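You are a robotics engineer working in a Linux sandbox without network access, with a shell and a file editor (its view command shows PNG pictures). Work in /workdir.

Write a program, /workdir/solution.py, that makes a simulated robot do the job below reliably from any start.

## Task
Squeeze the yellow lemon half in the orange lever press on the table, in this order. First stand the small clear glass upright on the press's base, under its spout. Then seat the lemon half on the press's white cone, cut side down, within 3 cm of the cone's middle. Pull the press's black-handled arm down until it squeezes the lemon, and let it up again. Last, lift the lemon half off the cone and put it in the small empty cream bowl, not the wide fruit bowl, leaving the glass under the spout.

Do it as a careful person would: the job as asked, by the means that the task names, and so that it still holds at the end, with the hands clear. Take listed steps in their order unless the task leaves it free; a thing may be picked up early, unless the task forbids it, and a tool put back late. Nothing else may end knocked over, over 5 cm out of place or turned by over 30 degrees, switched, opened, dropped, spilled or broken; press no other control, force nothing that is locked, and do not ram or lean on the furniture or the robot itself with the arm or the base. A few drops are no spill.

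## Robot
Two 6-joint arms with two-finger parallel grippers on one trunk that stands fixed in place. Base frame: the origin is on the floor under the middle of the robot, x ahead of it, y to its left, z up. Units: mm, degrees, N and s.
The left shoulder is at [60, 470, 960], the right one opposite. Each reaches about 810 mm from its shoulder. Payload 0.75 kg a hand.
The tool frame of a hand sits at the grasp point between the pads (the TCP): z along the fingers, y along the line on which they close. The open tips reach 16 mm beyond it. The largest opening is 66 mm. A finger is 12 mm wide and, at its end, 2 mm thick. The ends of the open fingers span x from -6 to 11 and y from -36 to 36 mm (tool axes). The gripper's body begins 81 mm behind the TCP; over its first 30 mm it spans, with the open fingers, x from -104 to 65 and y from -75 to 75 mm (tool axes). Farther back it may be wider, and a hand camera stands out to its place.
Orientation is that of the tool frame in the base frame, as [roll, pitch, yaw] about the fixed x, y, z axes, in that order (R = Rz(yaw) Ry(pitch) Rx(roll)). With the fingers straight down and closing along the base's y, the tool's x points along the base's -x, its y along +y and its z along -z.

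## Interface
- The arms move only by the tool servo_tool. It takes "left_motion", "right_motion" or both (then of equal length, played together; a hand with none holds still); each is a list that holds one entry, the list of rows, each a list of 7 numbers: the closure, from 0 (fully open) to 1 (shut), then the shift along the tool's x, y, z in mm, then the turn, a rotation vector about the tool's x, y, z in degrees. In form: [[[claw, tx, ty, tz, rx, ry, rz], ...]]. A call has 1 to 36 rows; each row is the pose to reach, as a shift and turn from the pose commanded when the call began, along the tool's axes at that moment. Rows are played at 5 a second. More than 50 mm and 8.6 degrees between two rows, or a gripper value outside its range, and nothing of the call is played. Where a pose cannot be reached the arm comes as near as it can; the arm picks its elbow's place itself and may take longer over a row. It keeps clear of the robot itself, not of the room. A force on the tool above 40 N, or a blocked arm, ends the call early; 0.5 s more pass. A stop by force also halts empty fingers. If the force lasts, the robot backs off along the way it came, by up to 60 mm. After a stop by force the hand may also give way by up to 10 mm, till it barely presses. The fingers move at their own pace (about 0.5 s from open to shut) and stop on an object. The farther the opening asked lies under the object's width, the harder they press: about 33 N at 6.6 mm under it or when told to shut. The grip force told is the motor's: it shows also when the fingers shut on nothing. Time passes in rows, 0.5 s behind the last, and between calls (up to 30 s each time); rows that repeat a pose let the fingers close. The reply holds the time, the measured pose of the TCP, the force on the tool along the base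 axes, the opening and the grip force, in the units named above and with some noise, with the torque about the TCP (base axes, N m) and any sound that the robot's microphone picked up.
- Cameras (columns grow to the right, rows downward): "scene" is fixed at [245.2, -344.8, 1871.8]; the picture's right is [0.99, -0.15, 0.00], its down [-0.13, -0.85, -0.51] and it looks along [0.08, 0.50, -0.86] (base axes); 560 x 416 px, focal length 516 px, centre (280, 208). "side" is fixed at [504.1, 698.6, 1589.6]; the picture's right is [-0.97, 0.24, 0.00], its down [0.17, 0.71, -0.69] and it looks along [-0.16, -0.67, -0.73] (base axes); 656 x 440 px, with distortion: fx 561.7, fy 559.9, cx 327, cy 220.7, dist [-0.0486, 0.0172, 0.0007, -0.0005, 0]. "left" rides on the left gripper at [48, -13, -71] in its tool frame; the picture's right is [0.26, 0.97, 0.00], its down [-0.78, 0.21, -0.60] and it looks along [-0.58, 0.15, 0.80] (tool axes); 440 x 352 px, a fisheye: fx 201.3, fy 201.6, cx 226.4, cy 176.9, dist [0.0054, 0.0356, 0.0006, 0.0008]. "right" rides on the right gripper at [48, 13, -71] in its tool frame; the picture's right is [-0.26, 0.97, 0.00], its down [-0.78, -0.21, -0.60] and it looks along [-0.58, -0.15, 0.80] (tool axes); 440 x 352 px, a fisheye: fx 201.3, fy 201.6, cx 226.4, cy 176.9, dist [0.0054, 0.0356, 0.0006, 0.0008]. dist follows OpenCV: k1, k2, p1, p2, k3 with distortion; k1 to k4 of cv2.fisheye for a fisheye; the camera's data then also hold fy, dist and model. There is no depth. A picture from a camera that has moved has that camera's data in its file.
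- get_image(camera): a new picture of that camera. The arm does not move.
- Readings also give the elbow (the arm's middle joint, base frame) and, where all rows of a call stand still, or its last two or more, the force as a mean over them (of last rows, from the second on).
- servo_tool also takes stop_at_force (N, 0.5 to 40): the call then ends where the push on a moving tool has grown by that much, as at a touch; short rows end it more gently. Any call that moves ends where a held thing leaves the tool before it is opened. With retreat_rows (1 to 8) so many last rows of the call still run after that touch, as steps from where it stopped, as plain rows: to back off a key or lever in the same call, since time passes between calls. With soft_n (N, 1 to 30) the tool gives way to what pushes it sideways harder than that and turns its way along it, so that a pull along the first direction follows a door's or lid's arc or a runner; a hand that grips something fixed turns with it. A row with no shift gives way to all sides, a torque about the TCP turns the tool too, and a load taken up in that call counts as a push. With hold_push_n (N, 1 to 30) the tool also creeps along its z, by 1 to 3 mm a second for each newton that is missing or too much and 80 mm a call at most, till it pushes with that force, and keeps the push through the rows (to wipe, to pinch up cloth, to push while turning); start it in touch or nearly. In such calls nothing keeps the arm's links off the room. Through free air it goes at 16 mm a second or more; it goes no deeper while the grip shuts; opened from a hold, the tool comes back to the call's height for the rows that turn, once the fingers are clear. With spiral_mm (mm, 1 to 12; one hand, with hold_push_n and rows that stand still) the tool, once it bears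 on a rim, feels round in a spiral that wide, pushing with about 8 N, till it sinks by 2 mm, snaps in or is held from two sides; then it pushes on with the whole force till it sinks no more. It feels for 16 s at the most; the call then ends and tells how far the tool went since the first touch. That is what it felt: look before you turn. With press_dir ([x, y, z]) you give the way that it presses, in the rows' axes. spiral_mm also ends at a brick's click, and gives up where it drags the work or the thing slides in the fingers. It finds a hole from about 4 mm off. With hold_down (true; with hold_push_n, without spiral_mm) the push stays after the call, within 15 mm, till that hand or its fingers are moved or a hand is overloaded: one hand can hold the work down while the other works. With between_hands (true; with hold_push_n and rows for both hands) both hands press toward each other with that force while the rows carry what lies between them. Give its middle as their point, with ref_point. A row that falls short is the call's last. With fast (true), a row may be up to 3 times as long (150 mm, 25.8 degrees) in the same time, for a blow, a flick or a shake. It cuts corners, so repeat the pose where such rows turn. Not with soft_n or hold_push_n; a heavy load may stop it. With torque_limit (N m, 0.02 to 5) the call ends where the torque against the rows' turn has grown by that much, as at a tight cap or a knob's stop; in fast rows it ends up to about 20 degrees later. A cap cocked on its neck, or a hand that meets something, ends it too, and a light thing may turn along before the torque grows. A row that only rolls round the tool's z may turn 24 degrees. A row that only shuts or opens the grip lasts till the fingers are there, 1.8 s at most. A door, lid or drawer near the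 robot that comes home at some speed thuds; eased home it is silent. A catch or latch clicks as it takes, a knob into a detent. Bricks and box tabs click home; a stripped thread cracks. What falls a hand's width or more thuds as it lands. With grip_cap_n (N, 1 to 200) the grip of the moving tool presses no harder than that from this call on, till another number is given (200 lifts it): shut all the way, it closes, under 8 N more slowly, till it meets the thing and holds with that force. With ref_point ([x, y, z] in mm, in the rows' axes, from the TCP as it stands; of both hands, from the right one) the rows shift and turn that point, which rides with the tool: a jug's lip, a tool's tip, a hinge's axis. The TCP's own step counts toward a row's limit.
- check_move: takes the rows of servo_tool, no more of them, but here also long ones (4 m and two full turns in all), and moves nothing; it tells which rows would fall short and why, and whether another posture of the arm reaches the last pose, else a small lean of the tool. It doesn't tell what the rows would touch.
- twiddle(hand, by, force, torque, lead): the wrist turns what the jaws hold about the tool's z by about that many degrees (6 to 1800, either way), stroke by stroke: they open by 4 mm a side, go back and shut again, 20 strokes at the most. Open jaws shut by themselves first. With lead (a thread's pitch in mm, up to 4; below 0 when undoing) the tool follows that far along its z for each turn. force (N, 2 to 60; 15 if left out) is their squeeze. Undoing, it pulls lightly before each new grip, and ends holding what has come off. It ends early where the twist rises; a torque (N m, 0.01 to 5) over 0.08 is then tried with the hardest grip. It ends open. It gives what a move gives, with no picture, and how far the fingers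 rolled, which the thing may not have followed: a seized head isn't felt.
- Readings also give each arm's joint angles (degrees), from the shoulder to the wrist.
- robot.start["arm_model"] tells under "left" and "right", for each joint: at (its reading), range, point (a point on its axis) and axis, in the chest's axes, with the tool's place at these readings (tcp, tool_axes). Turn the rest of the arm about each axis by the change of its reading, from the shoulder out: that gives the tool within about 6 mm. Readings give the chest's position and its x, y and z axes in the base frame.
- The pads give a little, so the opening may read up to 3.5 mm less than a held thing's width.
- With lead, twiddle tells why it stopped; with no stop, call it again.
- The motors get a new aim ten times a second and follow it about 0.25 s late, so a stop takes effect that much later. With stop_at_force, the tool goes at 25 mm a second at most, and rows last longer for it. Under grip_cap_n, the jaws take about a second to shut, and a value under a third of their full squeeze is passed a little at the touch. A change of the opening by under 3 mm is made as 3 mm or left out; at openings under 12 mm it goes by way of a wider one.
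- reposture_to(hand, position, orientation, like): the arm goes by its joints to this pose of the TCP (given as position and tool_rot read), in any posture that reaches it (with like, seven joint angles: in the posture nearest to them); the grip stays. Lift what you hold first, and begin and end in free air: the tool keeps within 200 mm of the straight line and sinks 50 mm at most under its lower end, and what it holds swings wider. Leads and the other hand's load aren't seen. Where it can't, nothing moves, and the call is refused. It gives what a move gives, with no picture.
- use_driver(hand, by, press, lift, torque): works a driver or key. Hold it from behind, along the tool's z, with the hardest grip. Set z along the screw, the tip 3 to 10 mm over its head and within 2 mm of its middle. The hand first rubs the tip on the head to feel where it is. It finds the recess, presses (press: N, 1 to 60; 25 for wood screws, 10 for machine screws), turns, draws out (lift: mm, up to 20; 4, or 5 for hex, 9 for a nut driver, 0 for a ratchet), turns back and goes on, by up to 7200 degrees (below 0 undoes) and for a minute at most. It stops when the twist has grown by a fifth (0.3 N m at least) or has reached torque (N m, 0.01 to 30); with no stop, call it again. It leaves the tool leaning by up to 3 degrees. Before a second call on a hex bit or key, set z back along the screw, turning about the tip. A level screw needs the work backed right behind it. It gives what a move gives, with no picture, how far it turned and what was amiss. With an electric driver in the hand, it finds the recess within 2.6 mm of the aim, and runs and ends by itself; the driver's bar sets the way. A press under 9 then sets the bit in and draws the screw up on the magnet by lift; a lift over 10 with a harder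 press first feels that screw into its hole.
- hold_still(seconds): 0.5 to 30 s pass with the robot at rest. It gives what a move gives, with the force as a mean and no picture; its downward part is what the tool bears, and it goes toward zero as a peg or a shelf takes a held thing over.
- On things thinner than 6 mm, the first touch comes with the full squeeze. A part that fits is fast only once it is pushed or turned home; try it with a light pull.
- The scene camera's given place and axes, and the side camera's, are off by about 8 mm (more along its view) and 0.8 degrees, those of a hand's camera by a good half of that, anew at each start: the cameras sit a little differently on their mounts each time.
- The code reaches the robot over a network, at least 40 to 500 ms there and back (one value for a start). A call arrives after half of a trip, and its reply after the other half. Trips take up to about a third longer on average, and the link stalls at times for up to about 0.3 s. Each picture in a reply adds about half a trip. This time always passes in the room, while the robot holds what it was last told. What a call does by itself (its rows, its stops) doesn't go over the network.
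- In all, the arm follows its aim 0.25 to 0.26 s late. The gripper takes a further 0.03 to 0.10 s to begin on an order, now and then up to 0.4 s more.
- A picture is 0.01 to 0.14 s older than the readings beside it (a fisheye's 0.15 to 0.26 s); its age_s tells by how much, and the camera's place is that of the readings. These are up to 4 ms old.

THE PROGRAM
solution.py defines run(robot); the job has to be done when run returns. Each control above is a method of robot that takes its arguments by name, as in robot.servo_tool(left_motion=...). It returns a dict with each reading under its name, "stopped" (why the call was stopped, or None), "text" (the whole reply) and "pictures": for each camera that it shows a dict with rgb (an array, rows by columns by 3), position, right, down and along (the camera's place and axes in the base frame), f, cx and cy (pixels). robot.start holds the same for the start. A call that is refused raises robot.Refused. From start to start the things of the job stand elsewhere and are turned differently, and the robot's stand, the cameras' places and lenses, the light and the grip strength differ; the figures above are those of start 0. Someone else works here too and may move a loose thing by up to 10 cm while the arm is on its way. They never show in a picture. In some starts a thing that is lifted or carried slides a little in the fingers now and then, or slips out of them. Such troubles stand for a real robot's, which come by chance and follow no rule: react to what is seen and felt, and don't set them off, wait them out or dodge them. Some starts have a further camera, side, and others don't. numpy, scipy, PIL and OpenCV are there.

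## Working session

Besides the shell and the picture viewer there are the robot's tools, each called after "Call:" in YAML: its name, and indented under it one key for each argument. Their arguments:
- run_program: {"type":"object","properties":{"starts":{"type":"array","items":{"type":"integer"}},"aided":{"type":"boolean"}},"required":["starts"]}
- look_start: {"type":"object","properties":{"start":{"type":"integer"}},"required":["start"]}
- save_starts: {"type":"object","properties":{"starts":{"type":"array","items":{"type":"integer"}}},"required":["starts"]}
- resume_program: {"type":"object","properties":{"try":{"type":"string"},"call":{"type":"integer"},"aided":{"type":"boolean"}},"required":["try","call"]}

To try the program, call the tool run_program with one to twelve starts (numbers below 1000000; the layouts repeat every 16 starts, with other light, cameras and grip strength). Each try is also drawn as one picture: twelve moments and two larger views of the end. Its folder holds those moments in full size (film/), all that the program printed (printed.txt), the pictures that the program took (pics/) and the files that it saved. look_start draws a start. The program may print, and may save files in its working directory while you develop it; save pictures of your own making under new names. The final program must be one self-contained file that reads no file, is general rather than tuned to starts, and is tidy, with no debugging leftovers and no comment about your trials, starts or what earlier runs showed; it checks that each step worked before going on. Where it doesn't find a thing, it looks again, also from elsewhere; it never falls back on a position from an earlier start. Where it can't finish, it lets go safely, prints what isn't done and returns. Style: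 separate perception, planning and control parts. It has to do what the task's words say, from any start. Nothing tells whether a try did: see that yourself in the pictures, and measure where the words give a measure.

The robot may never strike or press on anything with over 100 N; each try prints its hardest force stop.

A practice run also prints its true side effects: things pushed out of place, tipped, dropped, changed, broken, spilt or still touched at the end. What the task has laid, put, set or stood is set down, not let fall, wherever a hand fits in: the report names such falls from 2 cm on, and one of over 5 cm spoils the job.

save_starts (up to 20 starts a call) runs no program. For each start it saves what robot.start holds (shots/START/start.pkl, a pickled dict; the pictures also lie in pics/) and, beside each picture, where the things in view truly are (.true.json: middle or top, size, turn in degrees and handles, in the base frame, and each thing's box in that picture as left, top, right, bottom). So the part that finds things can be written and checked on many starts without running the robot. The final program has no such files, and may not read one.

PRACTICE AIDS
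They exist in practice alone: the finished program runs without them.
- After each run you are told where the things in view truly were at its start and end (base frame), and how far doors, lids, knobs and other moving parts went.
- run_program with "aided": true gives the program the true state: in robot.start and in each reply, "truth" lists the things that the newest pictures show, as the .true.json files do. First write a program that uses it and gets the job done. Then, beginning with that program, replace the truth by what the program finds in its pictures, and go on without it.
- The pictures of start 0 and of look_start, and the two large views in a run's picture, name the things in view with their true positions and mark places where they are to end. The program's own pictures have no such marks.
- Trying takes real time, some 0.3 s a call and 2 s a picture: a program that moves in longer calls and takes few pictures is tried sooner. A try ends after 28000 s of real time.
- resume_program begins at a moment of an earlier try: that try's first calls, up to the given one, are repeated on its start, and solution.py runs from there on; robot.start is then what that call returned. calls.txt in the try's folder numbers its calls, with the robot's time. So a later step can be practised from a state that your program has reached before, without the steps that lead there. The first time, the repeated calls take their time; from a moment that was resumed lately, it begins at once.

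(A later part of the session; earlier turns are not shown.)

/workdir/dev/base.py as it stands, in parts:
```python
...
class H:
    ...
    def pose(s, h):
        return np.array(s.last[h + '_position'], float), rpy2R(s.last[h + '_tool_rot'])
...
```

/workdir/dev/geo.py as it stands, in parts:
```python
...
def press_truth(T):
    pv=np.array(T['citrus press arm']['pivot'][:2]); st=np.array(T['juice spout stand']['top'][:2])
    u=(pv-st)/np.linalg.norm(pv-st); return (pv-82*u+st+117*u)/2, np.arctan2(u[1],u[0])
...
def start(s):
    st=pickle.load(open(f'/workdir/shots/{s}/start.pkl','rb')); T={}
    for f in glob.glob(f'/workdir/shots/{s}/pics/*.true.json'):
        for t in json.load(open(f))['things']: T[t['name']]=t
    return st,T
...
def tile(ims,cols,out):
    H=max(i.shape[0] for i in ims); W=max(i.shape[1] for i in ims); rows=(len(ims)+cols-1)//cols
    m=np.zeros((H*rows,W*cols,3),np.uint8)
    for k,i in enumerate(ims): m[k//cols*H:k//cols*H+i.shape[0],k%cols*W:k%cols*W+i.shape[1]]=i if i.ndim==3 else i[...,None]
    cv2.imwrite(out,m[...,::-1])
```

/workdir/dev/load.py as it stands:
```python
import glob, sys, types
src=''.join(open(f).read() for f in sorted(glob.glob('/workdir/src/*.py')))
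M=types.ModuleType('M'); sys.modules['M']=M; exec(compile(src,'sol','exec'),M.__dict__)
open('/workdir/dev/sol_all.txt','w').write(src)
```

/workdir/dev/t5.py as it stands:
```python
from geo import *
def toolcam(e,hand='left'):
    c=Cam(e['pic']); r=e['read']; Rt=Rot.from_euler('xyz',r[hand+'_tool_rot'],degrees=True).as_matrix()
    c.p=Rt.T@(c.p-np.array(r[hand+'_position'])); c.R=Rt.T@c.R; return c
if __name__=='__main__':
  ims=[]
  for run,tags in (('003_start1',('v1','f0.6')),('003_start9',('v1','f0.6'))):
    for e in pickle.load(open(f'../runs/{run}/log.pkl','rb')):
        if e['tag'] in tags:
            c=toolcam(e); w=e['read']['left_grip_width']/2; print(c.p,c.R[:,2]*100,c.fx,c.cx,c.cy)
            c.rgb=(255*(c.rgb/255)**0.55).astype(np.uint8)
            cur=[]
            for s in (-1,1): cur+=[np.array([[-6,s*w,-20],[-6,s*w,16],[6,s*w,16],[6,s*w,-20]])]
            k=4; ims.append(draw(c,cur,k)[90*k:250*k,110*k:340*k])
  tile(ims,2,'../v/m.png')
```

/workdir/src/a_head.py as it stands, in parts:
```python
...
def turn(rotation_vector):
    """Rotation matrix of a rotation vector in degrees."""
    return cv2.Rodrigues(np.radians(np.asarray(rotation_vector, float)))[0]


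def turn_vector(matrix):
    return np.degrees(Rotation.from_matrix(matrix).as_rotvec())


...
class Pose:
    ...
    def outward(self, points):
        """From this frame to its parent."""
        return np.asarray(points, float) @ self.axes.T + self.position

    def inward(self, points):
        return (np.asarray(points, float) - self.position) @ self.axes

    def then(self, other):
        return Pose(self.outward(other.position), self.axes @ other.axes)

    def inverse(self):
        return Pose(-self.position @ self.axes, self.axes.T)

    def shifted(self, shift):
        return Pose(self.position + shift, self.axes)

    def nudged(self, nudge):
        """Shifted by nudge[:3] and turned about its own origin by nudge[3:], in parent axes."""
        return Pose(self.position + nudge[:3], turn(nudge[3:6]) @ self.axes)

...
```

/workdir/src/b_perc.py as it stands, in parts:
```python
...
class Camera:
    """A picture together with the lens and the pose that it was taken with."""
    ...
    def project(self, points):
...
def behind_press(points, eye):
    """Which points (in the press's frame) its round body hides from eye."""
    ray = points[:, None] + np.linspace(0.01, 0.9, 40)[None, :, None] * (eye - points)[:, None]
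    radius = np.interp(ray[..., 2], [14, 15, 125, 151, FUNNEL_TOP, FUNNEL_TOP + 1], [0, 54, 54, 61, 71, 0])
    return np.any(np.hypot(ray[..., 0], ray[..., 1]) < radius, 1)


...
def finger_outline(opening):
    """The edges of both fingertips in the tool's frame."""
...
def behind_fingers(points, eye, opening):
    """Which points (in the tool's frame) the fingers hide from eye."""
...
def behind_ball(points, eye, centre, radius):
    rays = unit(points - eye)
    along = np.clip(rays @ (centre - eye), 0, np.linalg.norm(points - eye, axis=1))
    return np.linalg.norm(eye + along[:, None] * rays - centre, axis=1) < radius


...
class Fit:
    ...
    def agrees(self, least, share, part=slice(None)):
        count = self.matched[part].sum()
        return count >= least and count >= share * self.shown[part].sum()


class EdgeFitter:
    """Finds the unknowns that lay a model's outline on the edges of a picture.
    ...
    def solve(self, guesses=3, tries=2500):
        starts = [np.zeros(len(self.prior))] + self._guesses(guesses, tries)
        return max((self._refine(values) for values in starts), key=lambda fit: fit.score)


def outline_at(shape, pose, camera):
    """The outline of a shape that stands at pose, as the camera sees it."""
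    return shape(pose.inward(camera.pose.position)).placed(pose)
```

View /workdir/start0/pics/000_scene.png

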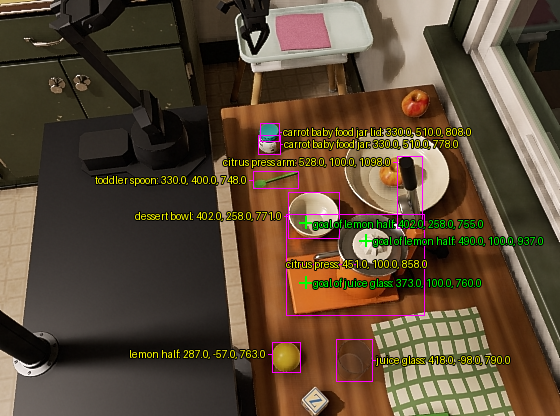

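View /workdir/start0/pics/000_side.png

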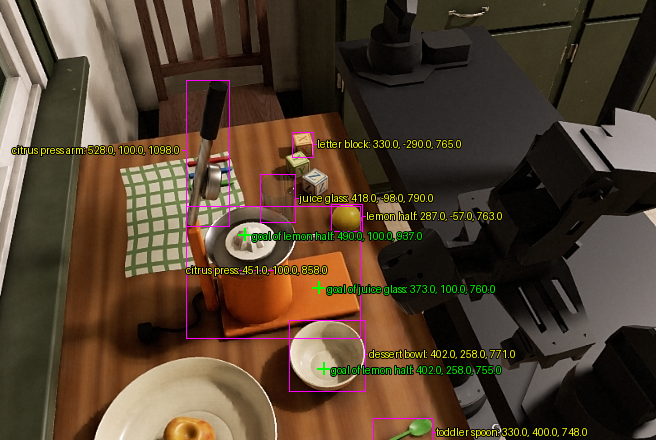

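```bash
cd /workdir/dev; cat > t8.py <<'E'
from geo import *
for s in range(16):
    st,T=start(s); c,a=press_truth(T)
    print(s,'cone',c.round(),'yaw',round(np.degrees(a),1),'glass',np.round(T['juice glass']['centre']),'lemon',np.round(T['lemon half']['centre']),'bowl',np.round(T['dessert bowl']['centre']), list(st['pictures']))
st,T=start(0)
for k,t in T.items(): print({a:b for a,b in t.items() if a!='box'})
print(st['arm_model'])
E
python3 t8.py; cat e2.py; cat fing0.py
```

```text
0 cone [490. 100.] yaw 0.0 glass [418. -98. 790.] lemon [287. -57. 763.] bowl [402. 258. 771.] ['scene', 'right', 'left', 'side']
1 cone [540. 150.] yaw 0.0 glass [481.  16. 790.] lemon [307. -32. 763.] bowl [385. 321. 771.] ['scene', 'right', 'left', 'side']
2 cone [603. 151.] yaw 4.3 glass [482.  -9. 790.] lemon [293.  13. 763.] bowl [411. 324. 771.] ['scene', 'right', 'left', 'side']
3 cone [557. 124.] yaw -1.7 glass [430.   1. 790.] lemon [291.  23. 763.] bowl [376. 316. 771.] ['scene', 'right', 'left', 'side']
4 cone [528. 104.] yaw -2.6 glass [420. -39. 790.] lemon [316. -77. 763.] bowl [333. 269. 771.] ['scene', 'right', 'left', 'side']
5 cone [540. 100.] yaw 0.0 glass [463. -63. 790.] lemon [ 284. -184.  763.] bowl [450. 264. 771.] ['scene', 'right', 'left', 'side']
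6 cone [513.  56.] yaw -1.2 glass [ 480. -183.  790.] lemon [ 295. -183.  763.] bowl [388. 234. 771.] ['scene', 'right', 'left', 'side']
7 cone [490. 200.] yaw 0.0 glass [408.  29. 790.] lemon [295.  44. 763.] bowl [339. 364. 771.] ['scene', 'right', 'left', 'side']
8 cone [540. 150.] yaw 0.0 glass [441. -23. 790.] lemon [339. -33. 763.] bowl [440. 315. 771.] ['scene', 'right', 'left', 'side']
9 cone [540. 100.] yaw 0.0 glass [ 473. -101.  790.] lemon [313.  24. 763.] bowl [333. 290. 771.] ['scene', 'right', 'left', 'side']
10 cone [600. 145.] yaw 5.8 glass [475. -80. 790.] lemon [326.  20. 763.] bowl [475. 334. 771.] ['scene', 'right', 'left', 'side']
11 cone [540. 100.] yaw 0.0 glass [ 487. -121.  790.] lemon [417. -28. 763.] bowl [464. 261. 771.] ['scene', 'right', 'left', 'side']
12 cone [540. 100.] yaw 0.0 glass [467. -83. 790.] lemon [371. -25. 763.] bowl [326. 273. 771.] ['scene', 'right', 'left', 'side']
13 cone [540. 150.] yaw 0.0 glass [463.   0. 790.] lemon [286.  29. 763.] bowl [436. 313. 771.] ['scene', 'right', 'left', 'side']
14 cone [600. 246.] yaw -10.1 glass [419.  82. 790.] lemon [300. 131. 763.] bowl [395. 421. 771.] ['scene', 'right', 'left', 'side']
15 cone [540. 150.] yaw 0.0 glass [487. -65. 790.] lemon [291.  87. 763.] bowl [360. 308. 771.] ['scene', 'right', 'left', 'side']
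{'name': 'juice glass', 'centre': [418.0, -98.0, 790.0], 'size': [68.0, 66.0, 90.0], 'yaw': -31.0, 'tilt': 0, 'foot_top_z': [745.0, 835.0]}
{'name': 'juice spout stand', 'top': [373.0, 100.0, 760.0], 'size': [80.0, 80.0], 'yaw': -90.0}
{'name': 'lemon half', 'centre': [287.0, -57.0, 763.0], 'size': [62.0, 62.0, 36.0], 'yaw': -178.0, 'tilt': 0, 'foot_top_z': [745.0, 781.0]}
{'name': 'citrus press', 'centre': [451.0, 100.0, 858.0], 'size': [144.0, 262.0, 226.0], 'yaw': -90.0, 'tilt': 0, 'foot_top_z': [745.0, 971.0]}
{'name': 'citrus press arm', 'centre': [528.0, 100.0, 1098.0], 'handles': [[507.0, 100.0, 1178.0]], 'moves': 'turns', 'axis': [0.0, -1.0, 0.0], 'pivot': [572.0, 100.0, 976.0], 'now': -0.0, 'shut_open': [0.0, 78.0]}
{'name': 'dessert bowl', 'centre': [402.0, 258.0, 771.0], 'size': [120.0, 117.0, 51.0], 'yaw': 82.0, 'tilt': 0, 'foot_top_z': [745.0, 796.0]}
{'name': 'carrot baby food jar lid', 'centre': [330.0, 510.0, 808.0], 'size': [49.0, 49.0, 12.0], 'yaw': -90.0, 'tilt': 0, 'foot_top_z': [802.0, 814.0]}
{'name': 'carrot baby food jar', 'centre': [330.0, 510.0, 778.0], 'size': [58.0, 58.0, 66.0], 'yaw': -90.0, 'tilt': 0, 'foot_top_z': [745.0, 811.0]}
{'name': 'toddler spoon', 'centre': [330.0, 400.0, 748.0], 'size': [25.0, 125.0, 7.0], 'yaw': 102.0, 'tilt': 0, 'foot_top_z': [745.0, 752.0]}
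{'name': 'letter block', 'centre': [330.0, -290.0, 765.0], 'size': [40.0, 40.0, 40.0], 'yaw': 90.0, 'tilt': 0, 'foot_top_z': [745.0, 785.0]}
{'left': {'at': [-0.12, -19.26, 0.0, 90.77, 0.09, 108.93, -0.21], 'range': [[-175.0, 175.0], [-104.0, 70.0], [0.0, 0.0], [2.0, 178.0], [-175.0, 175.0], [-105.0, 126.0], [-175.0, 175.0]], 'point': [[60.0, 470.0, -48.0], [60.0, 470.0, 0.0], [60.0, 470.0, 0.0], [17.3, 469.9, 302.9], [207.0, 470.3, 366.3], [301.8, 470.5, 398.0], [301.0, 470.4, 293.2]], 'axis': [[0.0, 0.0, -1.0], [-0.0021, 1.0, 0.0], [0.0, 0.0, 0.0], [-0.0021, 1.0, 0.0], [-0.9484, -0.002, -0.317], [-0.0017, 1.0, -0.0014], [0.0077, 0.0015, 1.0]], 'slides': [False, False, False, False, False, False, False], 'tcp': [300.3, 470.2, 198.2], 'tool_axes': [[-1.0, 0.0012, 0.0069], [0.0012, 1.0, -0.0015], [-0.0069, -0.0015, -1.0]]}, 'right': {'at': [-0.18, -19.26, 0.0, 90.74, 0.13, 108.94, 0.12], 'range': [[-175.0, 175.0], [-104.0, 70.0], [0.0, 0.0], [2.0, 178.0], [-175.0, 175.0], [-105.0, 126.0], [-175.0, 175.0]], 'point': [[60.0, -470.0, -48.1], [60.0, -470.0, 0.0], [60.0, -470.0, 0.0], [17.3, -469.9, 302.9], [206.9, -470.5, 366.4], [301.7, -470.7, 398.1], [301.0, -470.5, 293.4]], 'axis': [[0.0, 0.0, 1.0], [0.0031, 1.0, 0.0], [0.0, 0.0, 0.0], [0.0031, 1.0, 0.0], [0.9482, -0.0029, 0.3176], [0.0023, 1.0, 0.0022], [-0.0073, 0.0022, -1.0]], 'slides': [False, False, False, False, False, False, False], 'tcp': [300.3, -470.3, 198.4], 'tool_axes': [[-1.0, 0.0052, 0.0065], [0.0052, 1.0, 0.0022], [-0.0065, 0.0022, -1.0]]}}
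def run(robot):
    h = H(robot); T = h.truth; L = 'left'
    h.snap('scene', 's')
    pv=np.array(T['citrus press arm']['pivot']); c=pv[:2]-[82,0]
    l=np.array(T['lemon half']['centre']); g=np.array(T['juice glass']['centre'])
    V=[([c[0]-230,c[1]+100,1100],-40,0),([c[0]-230,c[1]-30,1080],-50,10),([c[0]-200,c[1]-100,1000],-55,15),
       ([c[0]-200,c[1]-100,930],-55,30),([c[0]-190,c[1]-20,930],-30,35),([c[0]-190,c[1],950],0,35),([c[0]-170,c[1],1000],0,50),([c[0]-130,c[1],1080],0,50),
       ([c[0]-110,c[1],1180],0,50),([c[0]-100,c[1]+80,1180],-35,50),([c[0]-90,c[1]+80,1060],-40,45),([c[0]-70,c[1]+70,990],-40,50),([c[0]-100,c[1]+150,1000],-55,35),
       ([c[0]-20,c[1]+170,1000],-75,40),([c[0]-20,c[1]+170,920],-80,50),([c[0]-20,c[1]+170,1100],-80,50),([c[0]-150,c[1]+150,1000],-45,20),([c[0]-150,c[1]+150,900],-35,30)]
    for k,(p,az,t) in enumerate(V):
        h.go(L,p,toolR(az,t),fix=0,hold=2); h.snap(L,f'v{k}')
    h.go(L,[380,400,1150],toolR(0,50),fix=0)
    h.go(L,[400,450,1150],toolR(0,20),fix=0)
    for cl in (0,0.3,0.6,1.0):
        h.grip(L,cl); h.snap(L,f'f{cl}')
    h.grip(L,0)
    h.go(L,[300,100,1180],toolR(-55,30),fix=0)
    h.go(L,[260,-50,1200],toolR(-65,60),fix=0)
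    h.go('right', [280, -250, 1230], toolR(70, 50),fix=0); h.snap('right', 'g0')
    h.go(L,[260,-50,1200],toolR(-65,60,90),fix=0); h.snap('right', 'g1'); h.snap('scene','g1'); h.snap('side','g1')
    h.go(L,[260,-50,1200],toolR(-65,60,0),fix=0); h.snap('scene','g2')
    h.save()
from geo import *
from t5 import toolcam
from scipy.ndimage import map_coordinates, gaussian_filter
from scipy.optimize import least_squares
from scipy.sparse import lil_matrix
import copy
F0=dict(xa=7.,xb=-5.,xc=-6.,yc=0.,t=1.,xd=11.,yd=21.)
def fmodel(F,w):
    X=[];T=[];N=[]
    for s in (-1,1):
        for a,b,n,o in (((F['xa']-2,w,16),(F['xb']+2,w,16),5,(0,0,1)),((F['xb'],w,16),(F["xc"],w+F["yc"],-8),10,(-1,-1,0)),((F['xa'],w+F['t'],16),(F["xd"],w+F["yd"],-15),12,(1,1,1))):
            a=np.array(a,float)*[1,s,1]; b=np.array(b,float)*[1,s,1]; f=np.linspace(0 if n==5 else 0.1,1,n)[:,None]
            X.append(a+f*(b-a)); T.append(np.tile((b-a)/np.linalg.norm(b-a),(n,1))); N.append(np.tile(np.array(o,float)*[1,s,1],(n,1)))
    return np.concatenate(X),np.concatenate(T),np.concatenate(N)
class FV:
    def __init__(s,cam,w): s.cam=cam; s.w=w/2; s.I=np.log(cam.rgb.astype(np.float32).max(2)+25)
    def at(s,x):
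        c=copy.copy(s.cam); c.p=c.p+x[:3]; return c
    def fr(s,F,x):
        c=s.at(x); X,T,N=fmodel(F,s.w); uv=c.proj(X); t=c.proj(X+T)-uv; n=np.c_[-t[:,1],t[:,0]]; n/=np.linalg.norm(n,axis=1,keepdims=True)
        n*=np.sign(np.einsum('ij,ij->i',n,c.proj(X+N)-uv))[:,None]; return uv,n
    def match(s,F,x,rng):
        uv,n=s.fr(F,x); d=np.arange(-rng-1.5,rng+1.51,0.5); P=uv[:,None]+d[None,:,None]*n[:,None]
        f=map_coordinates(s.I,[P[...,1],P[...,0]],order=1,mode='nearest'); g=gaussian_filter(f,(0,1.6),order=(0,1))*2
        i=g[:,3:-3].argmax(1)+3; k=np.arange(len(i)); 
        g2=gaussian_filter(np.exp(f),(0,1.6),order=(0,1)); i=np.clip(i+np.stack([g2[k,np.clip(i+j,0,len(d)-1)] for j in (-1,0,1,2)],1).argmax(1)-1,1,len(d)-2)
        a,b,c=g2[k,i-1],g2[k,i],g2[k,i+1]
        s.q=uv+(d[i]+0.5*np.clip(0.5*(a-c)/(a-2*b+c-1e-6),-1,1))[:,None]*n; s.n=n; s.v=g[k,i]>0.15
    def res(s,F,x): return np.einsum('ij,ij->i',s.at(x).proj(fmodel(F,s.w)[0])-s.q,s.n)[s.v]
G=[];names=[]
for s in range(16):
    st,T=start(s)
    for h in ('left','right'): G.append([FV(toolcam(dict(pic=st['pictures'][h],read=st),h),st[h+'_grip_width'])]); names.append(f'{s}{h[0]}')
for run,s in (('003_start1',1),('003_start9',9),('002_start3',3)):
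    for e in pickle.load(open(f'../runs/{run}/log.pkl','rb')):
        if e['cam']=='left' and e['tag'] in ('v0','v1','v2','v3','v16','v17','f0','f0.3','f0.6','a','b','c'):
            c=copy.copy(G[2*s][0].cam); c.rgb=e['pic']['rgb']; G[2*s].append(FV(c,e['read']['left_grip_width']))
print(np.mean([g[0].cam.p for g in G[::2]],0).round(2).tolist(),np.std([g[0].cam.p for g in G[::2]],0).round(2).tolist(),np.mean([g[0].cam.p for g in G[1::2]],0).round(2).tolist(),{g[0].cam.fx for g in G})
F=dict(F0); keys=list(F); X=np.zeros((len(G),6)); pr=np.array([5,5,5,.5,.5,.5])/0.5
for i,g in enumerate(G):
    for r in (14,10,6,4):
        for v in g: v.match(F,X[i],r)
        X[i]=least_squares(lambda x:np.concatenate([v.res(F,x) for v in g]+[x/pr*r/2]),X[i],loss='cauchy',f_scale=r/3).x
for it in range(5):
    for i,g in enumerate(G):
        for v in g: v.match(F,X[i],6 if it<3 else 3)
    K=len(keys)
    def f(z): return np.concatenate([v.res(dict(zip(keys,z)),z[K+6*i:][:6]) for i,g in enumerate(G) for v in g]+[(z[:K]-list(F0.values()))/20,(z[K:].reshape(-1,6)/pr).ravel()])
    z=np.r_[[F[k] for k in keys],X.ravel()]; sp=lil_matrix((len(f(z)),len(z))); sp[:,:K]=1; o=0
    for i,g in enumerate(G): m=sum(v.v.sum() for v in g); sp[o:o+m,K+6*i:K+6*i+6]=1; o+=m
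    for j in range(len(z)): sp[o+j,j]=1
    z=least_squares(f,z,jac_sparsity=sp,loss='cauchy',f_scale=0.7,max_nfev=25,x_scale='jac').x; F=dict(zip(keys,z)); X=z[K:].reshape(-1,6)
    print({k:round(float(x),2) for k,x in F.items()},X.mean(0),X.std(0))
for i,g in enumerate(G):
    r=np.concatenate([v.res(F,X[i]) for v in g])
    if i%2==0 or i<8: print(names[i],len(r),np.percentile(np.abs(r),[50,90]).round(2).tolist(),X[i])
R=np.full((len(G[18]),54),np.nan)
for j,v in enumerate(G[18]): R[j,v.v]=v.res(F,X[18])
print(np.nanmedian(R,0))
```

```bash
cd /workdir/dev; cat > ov.py <<'E'
import numpy as np, cv2
def overlay(img,camera,outline,fit,k=2):
    uv=(camera.project(outline.points)+0.5)*k-0.5
    for p,s,m in zip(uv,fit.shown,fit.matched):
        if s: cv2.circle(img,tuple(np.round(p*16).astype(int)),26,(0,255,0) if m else (255,0,255),-1,cv2.LINE_AA,4)
    return img
def big(camera,k=2): return cv2.resize(np.clip(camera.rgb,0,255).astype(np.uint8),None,fx=k,fy=k,interpolation=cv2.INTER_CUBIC)
E
cat > t9.py <<'E'
from geo import start, tile, Rot
import numpy as np, pickle, sys, time
from load import M
from ov import *
np.set_printoptions(precision=1,suppress=True)
def rd(r,h): return M.Pose(np.array(r[h+'_position'],float),Rot.from_euler('xyz',r[h+'_tool_rot'],degrees=True).as_matrix())
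ims=[]
for run,s in (('003_start1',1),('003_start9',9),('002_start3',3)):
    st,T=start(s); mount=rd(st,'left').inverse().then(M.Camera(st['pictures']['left']).pose)
    for e in [dict(pic=st['pictures']['left'],read=st,cam='left',tag='st')]+pickle.load(open(f'../runs/{run}/log.pkl','rb')):
        if e['cam']!='left': continue
        cam=M.Camera(e['pic']); o=M.finger_outline(e['read']['left_grip_width']); t=time.time()
        sc=lambda v:(cam.at(mount.shifted(v)),o)
        f=M.EdgeFitter(sc,[5,3,5]).solve(tries=600)
        print(run,e['tag'],f.values,f.spread.round(2).tolist(),f.matched.sum(),f.shown.sum(),round(time.time()-t,2))
        if e['tag'] in('st','v3','v16','a','f0.3'): ims.append(overlay(big(cam),*sc(f.values),f)[150:600,100:800])
tile(ims[:9],3,'../v/m.png')
E
python3 t9.py
```

```text
003_start1 st [-0.1 -0.1 -1.4] [0.16, 0.11, 0.41] 48 54 0.07
003_start1 v0 [-0.1 -0.  -1.5] [0.16, 0.11, 0.41] 50 54 0.07
003_start1 v1 [-0.   0.  -1.5] [0.18, 0.12, 0.45] 45 54 0.07
003_start1 v2 [-0.1  0.  -1.4] [0.17, 0.11, 0.42] 48 54 0.06
003_start1 v3 [-0.1 -0.  -1.3] [0.16, 0.11, 0.41] 46 54 0.05
003_start1 v4 [-0.1  0.  -1.5] [0.17, 0.12, 0.44] 47 54 0.05
003_start1 v5 [-0.2 -0.  -1.4] [0.16, 0.12, 0.42] 49 54 0.05
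003_start1 v6 [-0.1 -0.  -1.3] [0.18, 0.13, 0.44] 38 54 0.05
003_start1 v7 [-0.1 -0.  -1.4] [0.16, 0.11, 0.4] 46 54 0.06
003_start1 v8 [ 0.2  0.1 -2.7] [0.21, 0.13, 0.63] 30 54 0.07
003_start1 v9 [ 0.   0.  -1.4] [0.18, 0.12, 0.42] 38 54 0.07
003_start1 v10 [-0.  -0.2 -1.5] [0.17, 0.13, 0.44] 44 54 0.07
003_start1 v11 [ 0.   0.  -1.6] [0.17, 0.13, 0.43] 39 54 0.07
003_start1 v12 [-0.1 -0.1 -1.4] [0.16, 0.12, 0.41] 46 54 0.07
003_start1 v13 [ 0.  -0.1 -1.7] [0.2, 0.13, 0.47] 34 54 0.07
003_start1 v14 [-0.2 -0.1 -1.3] [0.19, 0.12, 0.42] 39 54 0.07
003_start1 v15 [-0.2 -0.  -1.2] [0.16, 0.11, 0.4] 46 54 0.05
003_start1 v16 [-0.1 -0.  -1.5] [0.17, 0.11, 0.43] 48 54 0.04
003_start1 v17 [-0.1 -0.  -1.3] [0.16, 0.11, 0.41] 49 54 0.1
003_start1 f0 [-0.1 -0.1 -1.4] [0.16, 0.11, 0.41] 50 54 0.16
003_start1 f0.3 [-0.  -0.  -1.3] [0.21, 0.13, 0.55] 49 54 0.14
003_start1 f0.6 [-0.3 -0.1 -0.7] [0.38, 0.17, 0.93] 43 54 0.09
003_start1 f1.0 [ 0.9 -2.8  0.3] [1.9, 0.65, 4.03] 26 54 0.07
003_start9 st [-8.6  0.4  7.2] [0.14, 0.1, 0.34] 45 54 0.05
003_start9 v0 [-8.7  0.4  7.1] [0.13, 0.1, 0.34] 45 54 0.07
003_start9 v1 [-8.1  0.7  5.6] [0.17, 0.12, 0.54] 40 54 0.08
003_start9 v2 [-8.6  0.4  7.2] [0.14, 0.1, 0.34] 42 54 0.14
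003_start9 v3 [-8.7  0.3  7.2] [0.13, 0.1, 0.34] 45 54 0.1
003_start9 v4 [-8.7  0.4  7.3] [0.13, 0.1, 0.33] 47 54 0.07
003_start9 v5 [-8.6  0.4  7.1] [0.13, 0.1, 0.34] 47 54 0.07
003_start9 v6 [-8.6  0.4  7.2] [0.15, 0.11, 0.36] 40 54 0.06
003_start9 v7 [-8.7  0.4  7.2] [0.14, 0.11, 0.35] 41 54 0.07
003_start9 v8 [-6.9 -0.8  0.9] [0.27, 0.21, 0.9] 26 54 0.06
003_start9 v9 [-4.   3.1 -4. ] [0.28, 0.19, 0.75] 30 54 0.06
003_start9 v10 [-8.7  0.4  7.3] [0.13, 0.1, 0.34] 49 54 0.07
003_start9 v11 [-8.5  0.4  7.1] [0.14, 0.11, 0.35] 35 54 0.07
003_start9 v12 [-8.7  0.4  7.2] [0.13, 0.1, 0.33] 45 54 0.07
003_start9 v13 [-8.6  0.4  6.9] [0.17, 0.11, 0.39] 34 54 0.07
003_start9 v14 [-8.7  0.4  7.2] [0.17, 0.11, 0.38] 34 54 0.07
003_start9 v15 [-8.7  0.4  7.4] [0.14, 0.11, 0.35] 39 54 0.07
003_start9 v16 [-8.7  0.4  7.2] [0.13, 0.1, 0.33] 47 54 0.07
003_start9 v17 [-8.7  0.4  7.3] [0.13, 0.1, 0.34] 48 54 0.07
003_start9 f0 [-8.7  0.4  7.2] [0.13, 0.1, 0.33] 48 54 0.07
003_start9 f0.3 [-8.7  0.5  7.6] [0.17, 0.12, 0.46] 45 54 0.07
003_start9 f0.6 [-8.5  0.3  6.8] [0.29, 0.15, 0.77] 39 54 0.07
003_start9 f1.0 [-3.4 -4.8 -0.3] [1.71, 0.68, 3.95] 26 54 0.07
002_start3 st [-5.8  1.7  7.2] [0.17, 0.11, 0.5] 44 54 0.14
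002_start3 a [-6.   1.6  7.7] [0.16, 0.11, 0.5] 42 54 0.14
002_start3 b [-5.8  1.8  7.1] [0.16, 0.11, 0.46] 41 54 0.12
002_start3 c [-5.9  1.7  7.5] [0.17, 0.12, 0.51] 43 54 0.07
002_start3 d [-6.2  1.5  8. ] [0.18, 0.12, 0.54] 41 54 0.07
002_start3 e [-6.   1.6  7.7] [0.19, 0.13, 0.54] 38 54 0.07
002_start3 f [-5.8  1.8  7. ] [0.14, 0.11, 0.38] 47 54 0.05
```

View /workdir/v/m.png

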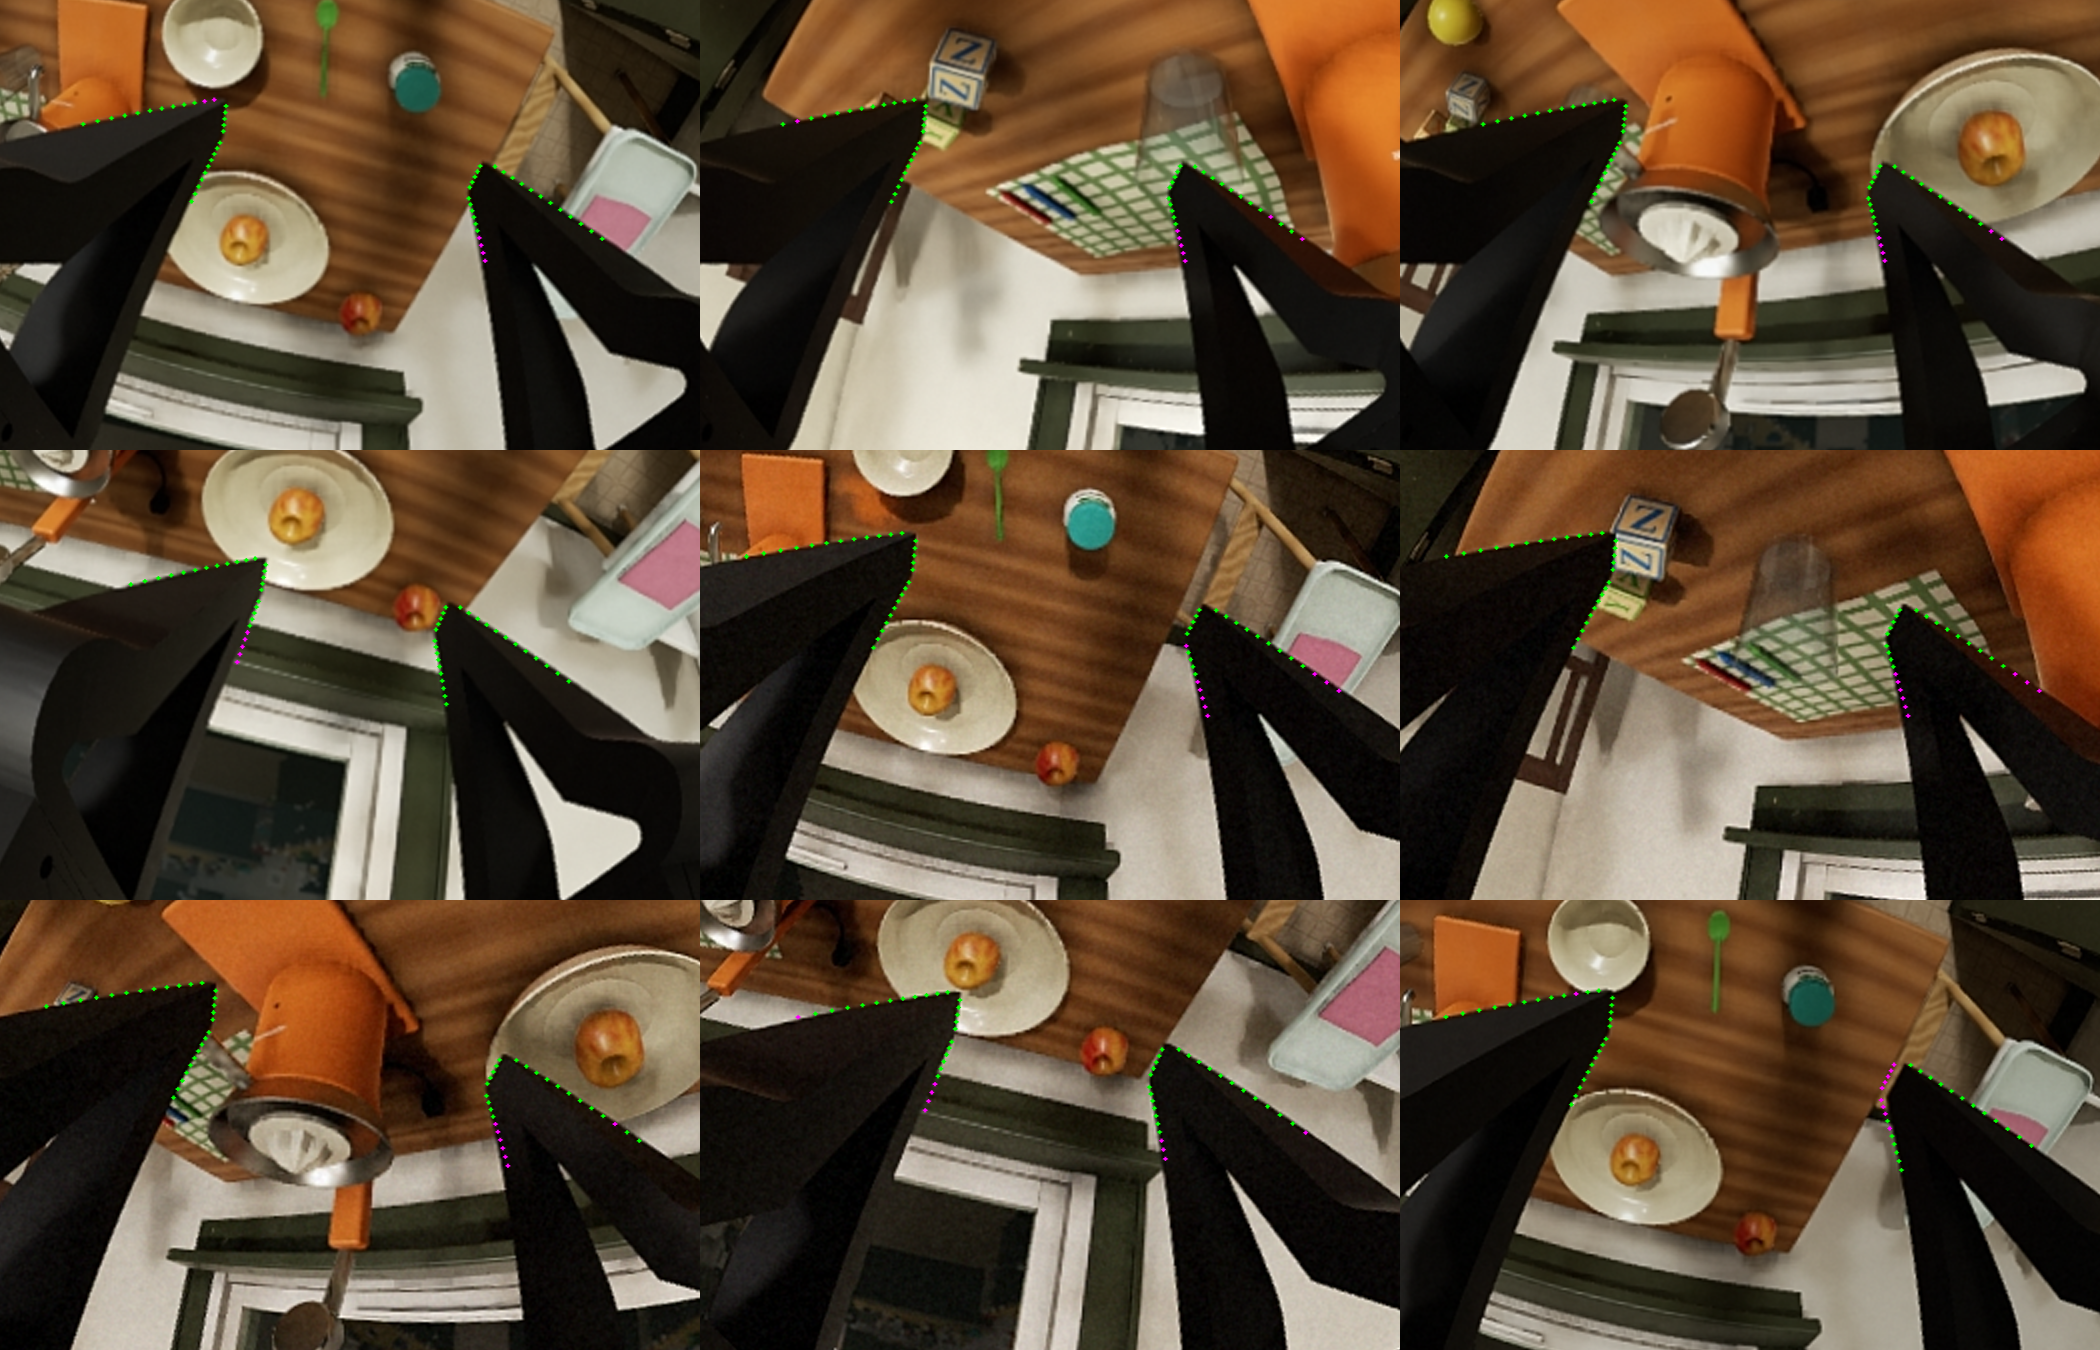

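```bash
cd /workdir; cat > src/d_track.py <<'E'
# ======================================================================================
# Perception: what a hand's camera tells
# ======================================================================================

class HandEye:
    """How a hand's camera sits on it, and how far the hand truly lies from its readings."""

    def __init__(self, read, picture):
        self.given_mount = read.inverse().then(Camera(picture).pose)
        self.mount_shifts = []
        self.bias = np.zeros(6)
        self.fixed_at = None

    @property
    def mount(self):
        return self.given_mount.shifted(np.median(self.mount_shifts or [np.zeros(3)], 0))

    def true_pose(self, read):
        return read.nudged(self.bias)

    def read_pose(self, true):
        return true.nudged(-self.bias)

    def doubt(self, read):
        """How far the bias may have changed since the press was last seen."""
        if self.fixed_at is None:
            return np.repeat([14.0, 2.5], 3)
        way = (np.linalg.norm(read.position - self.fixed_at.position) / 250
               + np.linalg.norm(turn_vector(read.axes @ self.fixed_at.axes.T)) / 50)
        return np.repeat(np.array([1.5, 0.4]) + min(way, 1.0) * np.array([5.0, 1.5]), 3)


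class HandView:
    """One picture of a hand's camera.  Making it updates the hand's mount and bias."""

    def __init__(self, eye, picture, opening, press, held=None):
        self.eye, self.opening, self.press, self.held = eye, opening, press, held
        self.picture = Camera(picture)
        self.read = self.picture.pose.then(eye.given_mount.inverse())
        if held is None and opening > 40:
            self._fit_fingers()
        self.sees_press = self._fit_press()

    @property
    def tool(self):
        return self.eye.true_pose(self.read)

    @property
    def camera(self):
        return self.picture.at(self.tool.then(self.eye.mount))

    def _fit_fingers(self):
        fingers = finger_outline(self.opening)
        fit = EdgeFitter(lambda shift: (self.picture.at(self.eye.given_mount.shifted(shift)), fingers),
                         [5, 3, 5]).solve(tries=600)
        if fit.agrees(38, 0.7):
            self.eye.mount_shifts.append(fit.values)

    def behind_hand(self, camera, outline):
        mount = self.eye.mount
        points = mount.outward(camera.pose.inward(outline.points))
        hidden = behind_fingers(points, mount.position, self.opening)
        if self.held is not None:
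            hidden |= behind_ball(points, mount.position, *self.held)
        return hidden

    def behind_hand_or_press(self, camera, outline):
        return self.behind_hand(camera, outline) | behind_press(self.press.inward(outline.points),
                                                                self.press.inward(camera.pose.position))

    def _fit_press(self):
        mount = self.eye.mount

        def scene(change):
            camera = self.picture.at(self.read.nudged(self.eye.bias + change).then(mount))
            return camera, outline_at(press_outline, self.press, camera)
        fit = EdgeFitter(scene, self.eye.doubt(self.read), self.behind_hand).solve(guesses=4, tries=4000)
        if not fit.agrees(20 if self.eye.fixed_at else 40, 0.55):
            return False
        self.eye.bias = self.eye.bias + fit.values
        self.eye.fixed_at = self.read
        return True

    def locate(self, shape, place, spread, least=16):
        """Where an upright thing near place stands, as this hand has to reach for it; None if it is not there."""
        camera = self.camera
        height_spread = 1.5 if self.sees_press else self.eye.doubt(self.read)[2]
        fit = EdgeFitter(lambda shift: (camera, outline_at(shape, Pose(place + shift), camera)),
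                         [spread, spread, height_spread], self.behind_hand_or_press).solve()
        if not fit.agrees(least, 0.55):
            return None
        self.eye.bias[2] -= fit.values[2]
        return place + fit.values * [1, 1, 0]


E
cd dev; cat > t10.py <<'E'
from geo import start, tile, Rot, press_truth
import numpy as np, pickle, sys, time
from load import M
from ov import *
np.set_printoptions(precision=1,suppress=True)
def rd(r,h): return M.Pose(np.array(r[h+'_position'],float),Rot.from_euler('xyz',r[h+'_tool_rot'],degrees=True).as_matrix())
last=[]
so=M.EdgeFitter.solve
def solve(s,*a,**k):
    f=so(s,*a,**k); last.append((s.scene(f.values),f)); return f
M.EdgeFitter.solve=solve
ims=[]; rng=np.random.default_rng(1)
for run,s in (('003_start1',1),('003_start9',9),('002_start3',3)):
    st,T=start(s); eye=M.HandEye(rd(st,'left'),st['pictures']['left']); c,a=press_truth(T)
    press=M.Pose(np.r_[c,745.],M.turn([0,0,np.degrees(a)]))
    for e in [dict(pic=st['pictures']['left'],read=st,cam='left',tag='st')]+pickle.load(open(f'../runs/{run}/log.pkl','rb')):
        if e['cam']!='left' or e['tag'][0]=='f' and s!=3: continue
        t=time.time(); last.clear(); v=M.HandView(eye,e['pic'],e['read']['left_grip_width'],press); f=last[-1][1]
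        o=f"{s} {e['tag']} {v.sees_press} {f.matched.sum()}/{f.shown.sum()} {eye.bias}"
        for n,sh in (('juice glass',M.glass_outline),('lemon half',M.lemon_outline),('dessert bowl',M.bowl_outline)):
            p=np.r_[T[n]['centre'][:2],745.]; b=eye.bias.copy(); q=v.locate(sh,p+np.r_[rng.normal(size=2)*8,0],12); f=last[-1][1]; eye.bias=b
            if f.shown.sum()>8: o+=f" | {n[:1]} {f.matched.sum()}/{f.shown.sum()} {None if q is None else np.r_[(q-p)[:2],f.values[2]]}"
        print(o,round(time.time()-t,1))
        if s==int(sys.argv[1]) and e['tag'] in sys.argv[2:]:
            im=big(v.picture)
            for (cam,ol),f in last[1:]: overlay(im,cam,ol,f)
            ims.append(im)
tile(ims,2,'../v/m.png')
E
python3 t10.py 9 v1 v3 v5 v11
```

```text
1 st False 33/33 [0. 0. 0. 0. 0. 0.] | j 39/51 [-10.3   3.6  -5.7] | l 12/12 None | d 48/48 [-6.   7.9  0.7] 1.0
1 v0 True 121/133 [-2.1 -0.5  3.2 -1.6  0.6  1.7] | j 42/50 [ 3.4 -3.7  0. ] | l 10/10 None | d 48/48 [-0.3  0.   2.1] 0.9
1 v1 True 76/83 [-2.8 -1.1  4.5 -1.6  1.   1.6] | j 37/52 [ 2.9 -3.4 -0.3] | l 30/33 [ 1.7 -1.2  0.1] | d 29/29 [ 1.4 -0.5  1. ] 0.7
1 v2 True 101/105 [-4.7 -2.1  3.6 -1.5  0.7  1.8] | j 35/47 [ 3.7 -1.9 -0.1] | l 32/32 [ 1.  -0.2  0.2] 0.7
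1 v3 True 31/33 [-3.7 -3.7  4.7 -0.9  0.7  2.1] | j 32/42 [ 4.6 -3.   0.1] | l 32/32 [0.7 0.3 0.1] 0.6
1 v4 True 67/75 [-6.9 -2.4  3.9 -2.2  1.8  1.8] | j 40/52 [ 3.7 -4.6 -0.3] | l 17/19 [-0.9 -1.3  0.5] | d 12/12 None 0.8
1 v5 True 95/107 [-8.1 -2.3  2.4 -2.7  1.6  1.5] | j 39/52 [ 3.8 -3.8  0.1] | d 36/36 [-3.6 -0.9  2.9] 0.7
1 v6 True 92/95 [-7.9 -1.8  0.9 -2.7  2.   1.3] | j 24/34 [ 5.1 -4.9 -0.1] | d 21/22 [-1.5  0.8  0.6] 0.9
1 v7 True 67/74 [-6.2 -1.7  1.5 -2.9  1.4  1.2] 0.6
1 v8 True 33/33 [-4.7 -1.6  1.4 -2.7  1.   0.8] 0.5
1 v9 True 36/37 [-5.4  1.6  6.1 -2.4  0.6  1.8] 0.6
1 v10 True 62/67 [-3.3  3.4  5.9 -2.3  0.4  2.1] | j 15/27 None 1.0
1 v11 True 59/67 [-1.5  5.4  5.5 -2.   0.6  2.5] | j 23/35 [ 2.9 -9.2 -0. ] 0.6
1 v12 True 89/92 [ 0.3  4.3  5.4 -1.   0.4  2.3] | j 24/32 [ 0.5 -7.1  0.1] | l 30/33 [-2.3 -3.   0.4] 0.7
1 v13 True 81/87 [ 2.2  4.   5.9 -0.4  0.5  2.3] | j 23/25 [-0.8 -4.6  0.3] | l 30/33 [-3.8 -3.5  0.3] 0.7
1 v14 True 67/67 [3.1 4.8 5.5 0.7 0.8 2.5] | j 15/17 None | l 33/33 [-4.2 -2.5  0.2] 0.8
1 v15 True 77/86 [ 2.8  3.6  6.8 -0.3  0.8  2.1] | j 21/25 [-0.8 -4.1  0.1] | l 33/33 [-5.  -4.8  0.1] 0.7
1 v16 True 86/94 [-0.8  1.5  4.1 -1.7  0.4  1.9] | l 32/33 [-1.3 -3.2  0.2] | d 29/29 [0.7 1.1 1.4] 0.8
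1 v17 True 61/63 [-0.1  2.2  4.2 -1.5  0.5  2.5] | j 18/18 [ 5.1 -9.   0.2] | l 11/11 None | d 30/30 [-0.6  1.3  2.1] 0.8
9 st False 26/26 [0. 0. 0. 0. 0. 0.] | j 27/27 [ 22.6  23.5 -23.2] | l 32/32 [ 17.6  15.  -26.3] | d 48/48 [ 6.5 20.6 -7.7] 0.7
9 v0 True 120/132 [-7.7  2.3  0.6 -1.7  1.  -1.3] | j 43/52 [ 6.1 -6.1 -0.1] | l 20/22 [ 1.3 -1.3  0.1] | d 48/48 [-1.2 -0.3  1.5] 0.8
9 v1 True 78/83 [-6.5  3.2  0.1 -0.8  0.8 -1.6] | j 39/52 [ 2.6 -4.8  0.1] | l 27/28 [ 1.  -0.4  0.1] | d 14/14 None 0.8
9 v2 True 91/95 [-4.1  3.4 -1.8 -0.6  0.7 -1.2] | j 36/50 [ 2.6 -3.8  0.1] | l 23/23 [ 1.2 -0.1  0.1] 0.9
9 v3 True 27/27 [-3.5  3.2  0.3  0.5  0.4  0.1] | j 40/50 [ 0.7 -5.1 -0.2] 0.6
9 v4 True 70/77 [-1.6  5.4 -2.1  0.4  1.   0.7] | j 26/35 [ 2.6 -6.6 -0.1] 0.6
9 v5 True 103/107 [-4.8  5.5 -3.2  0.5  1.7  0.4] | j 35/52 [ 3.  -5.5  0.1] | d 19/19 [-2.6  1.5  0.2] 0.7
9 v6 True 85/88 [-2.6  7.2 -4.8  0.9  1.7  0.9] | j 10/15 None 0.6
9 v7 True 64/73 [-3.2  4.8 -5.   0.6  1.5  0.4] 0.5
9 v8 True 30/30 [-2.3  2.9 -5.6  0.4  1.5 -0.8] 0.5
9 v9 True 34/37 [-3.   3.2  2.2 -0.7  0.5 -0.5] 0.5
9 v10 True 60/62 [-0.7  6.4  2.  -1.1  0.3 -0.1] | j 30/36 [ 2.3 -7.5  0.2] 0.6
9 v11 True 61/65 [ 2.7  8.3  1.6 -0.9  0.3  0.6] | j 28/43 [ 0.  -5.5  0.6] 0.6
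9 v12 True 87/90 [ 1.9  5.4  4.  -1.7  0.  -0.1] | j 18/19 [ 1.1 -9.9 -0.3] | l 33/35 [-1.9 -1.8  0.1] 0.7
9 v13 True 80/83 [ 4.2  4.6  7.  -2.  -0.5 -0.1] | j 19/22 [-1.5 -7.  -0.1] | l 30/33 [-3.  -2.7  0.6] 0.7
9 v14 True 64/65 [ 6.5  5.7  9.  -1.4 -1.1  0.8] | j 14/14 None | l 27/33 [-2.9 -2.1  0.5] 0.7
9 v15 True 69/78 [ 3.9  6.2  8.1 -2.6 -1.  -0.4] | j 25/26 [-3.8 -7.7  0.1] 0.6
9 v16 True 90/93 [-1.4  4.7  1.3 -1.7  0.7 -0.7] | l 35/35 [-0.6 -1.   0.4] | d 13/13 None 0.7
9 v17 True 59/60 [ 1.2  6.2  0.7 -0.8  0.6  0.5] | l 16/16 [ 0.3 -2.7 -0.1] 0.9
3 st False 26/26 [0. 0. 0. 0. 0. 0.] | j 45/46 [ 8.5 -6.8 -1. ] | l 18/20 [ 7.7  3.9 -2.5] | d 39/39 [11.7  4.   7.9] 0.8
3 a True 113/121 [-1.   8.9 -2.2  1.8  1.3  1.8] | j 49/51 [ 1.6 -4.  -0. ] | l 29/29 [ 1.7 -0.7 -0.1] | d 48/48 [-0.6 -0.8  1.6] 0.8
3 b True 85/94 [ 1.1  8.7 -5.6  2.1  1.2  1.7] | j 38/51 [ 0.7 -3.3 -0.2] | l 31/31 [1.  0.1 0.2] 0.7
3 c True 25/25 [ 0.4  4.  -6.3  2.   1.6  1.9] | j 38/51 [ 0.2 -2.2  0.8] 0.5
3 d True 78/79 [ 1.4  7.1 -7.1  1.4  2.   1.9] | j 40/51 [ 0.5 -3.1  0.1] 0.6
3 e True 88/95 [ 6.4  8.4 -7.   0.5  1.9  3.3] | j 40/44 [ 3.2 -4.7 -0.1] 0.7
3 f True 106/112 [ 4.6 10.9 -2.2  2.2  2.   1.6] | j 42/50 [ 1.2 -4.6 -0. ] | l 21/21 [ 0.4 -1.5  0.2] 0.7
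```

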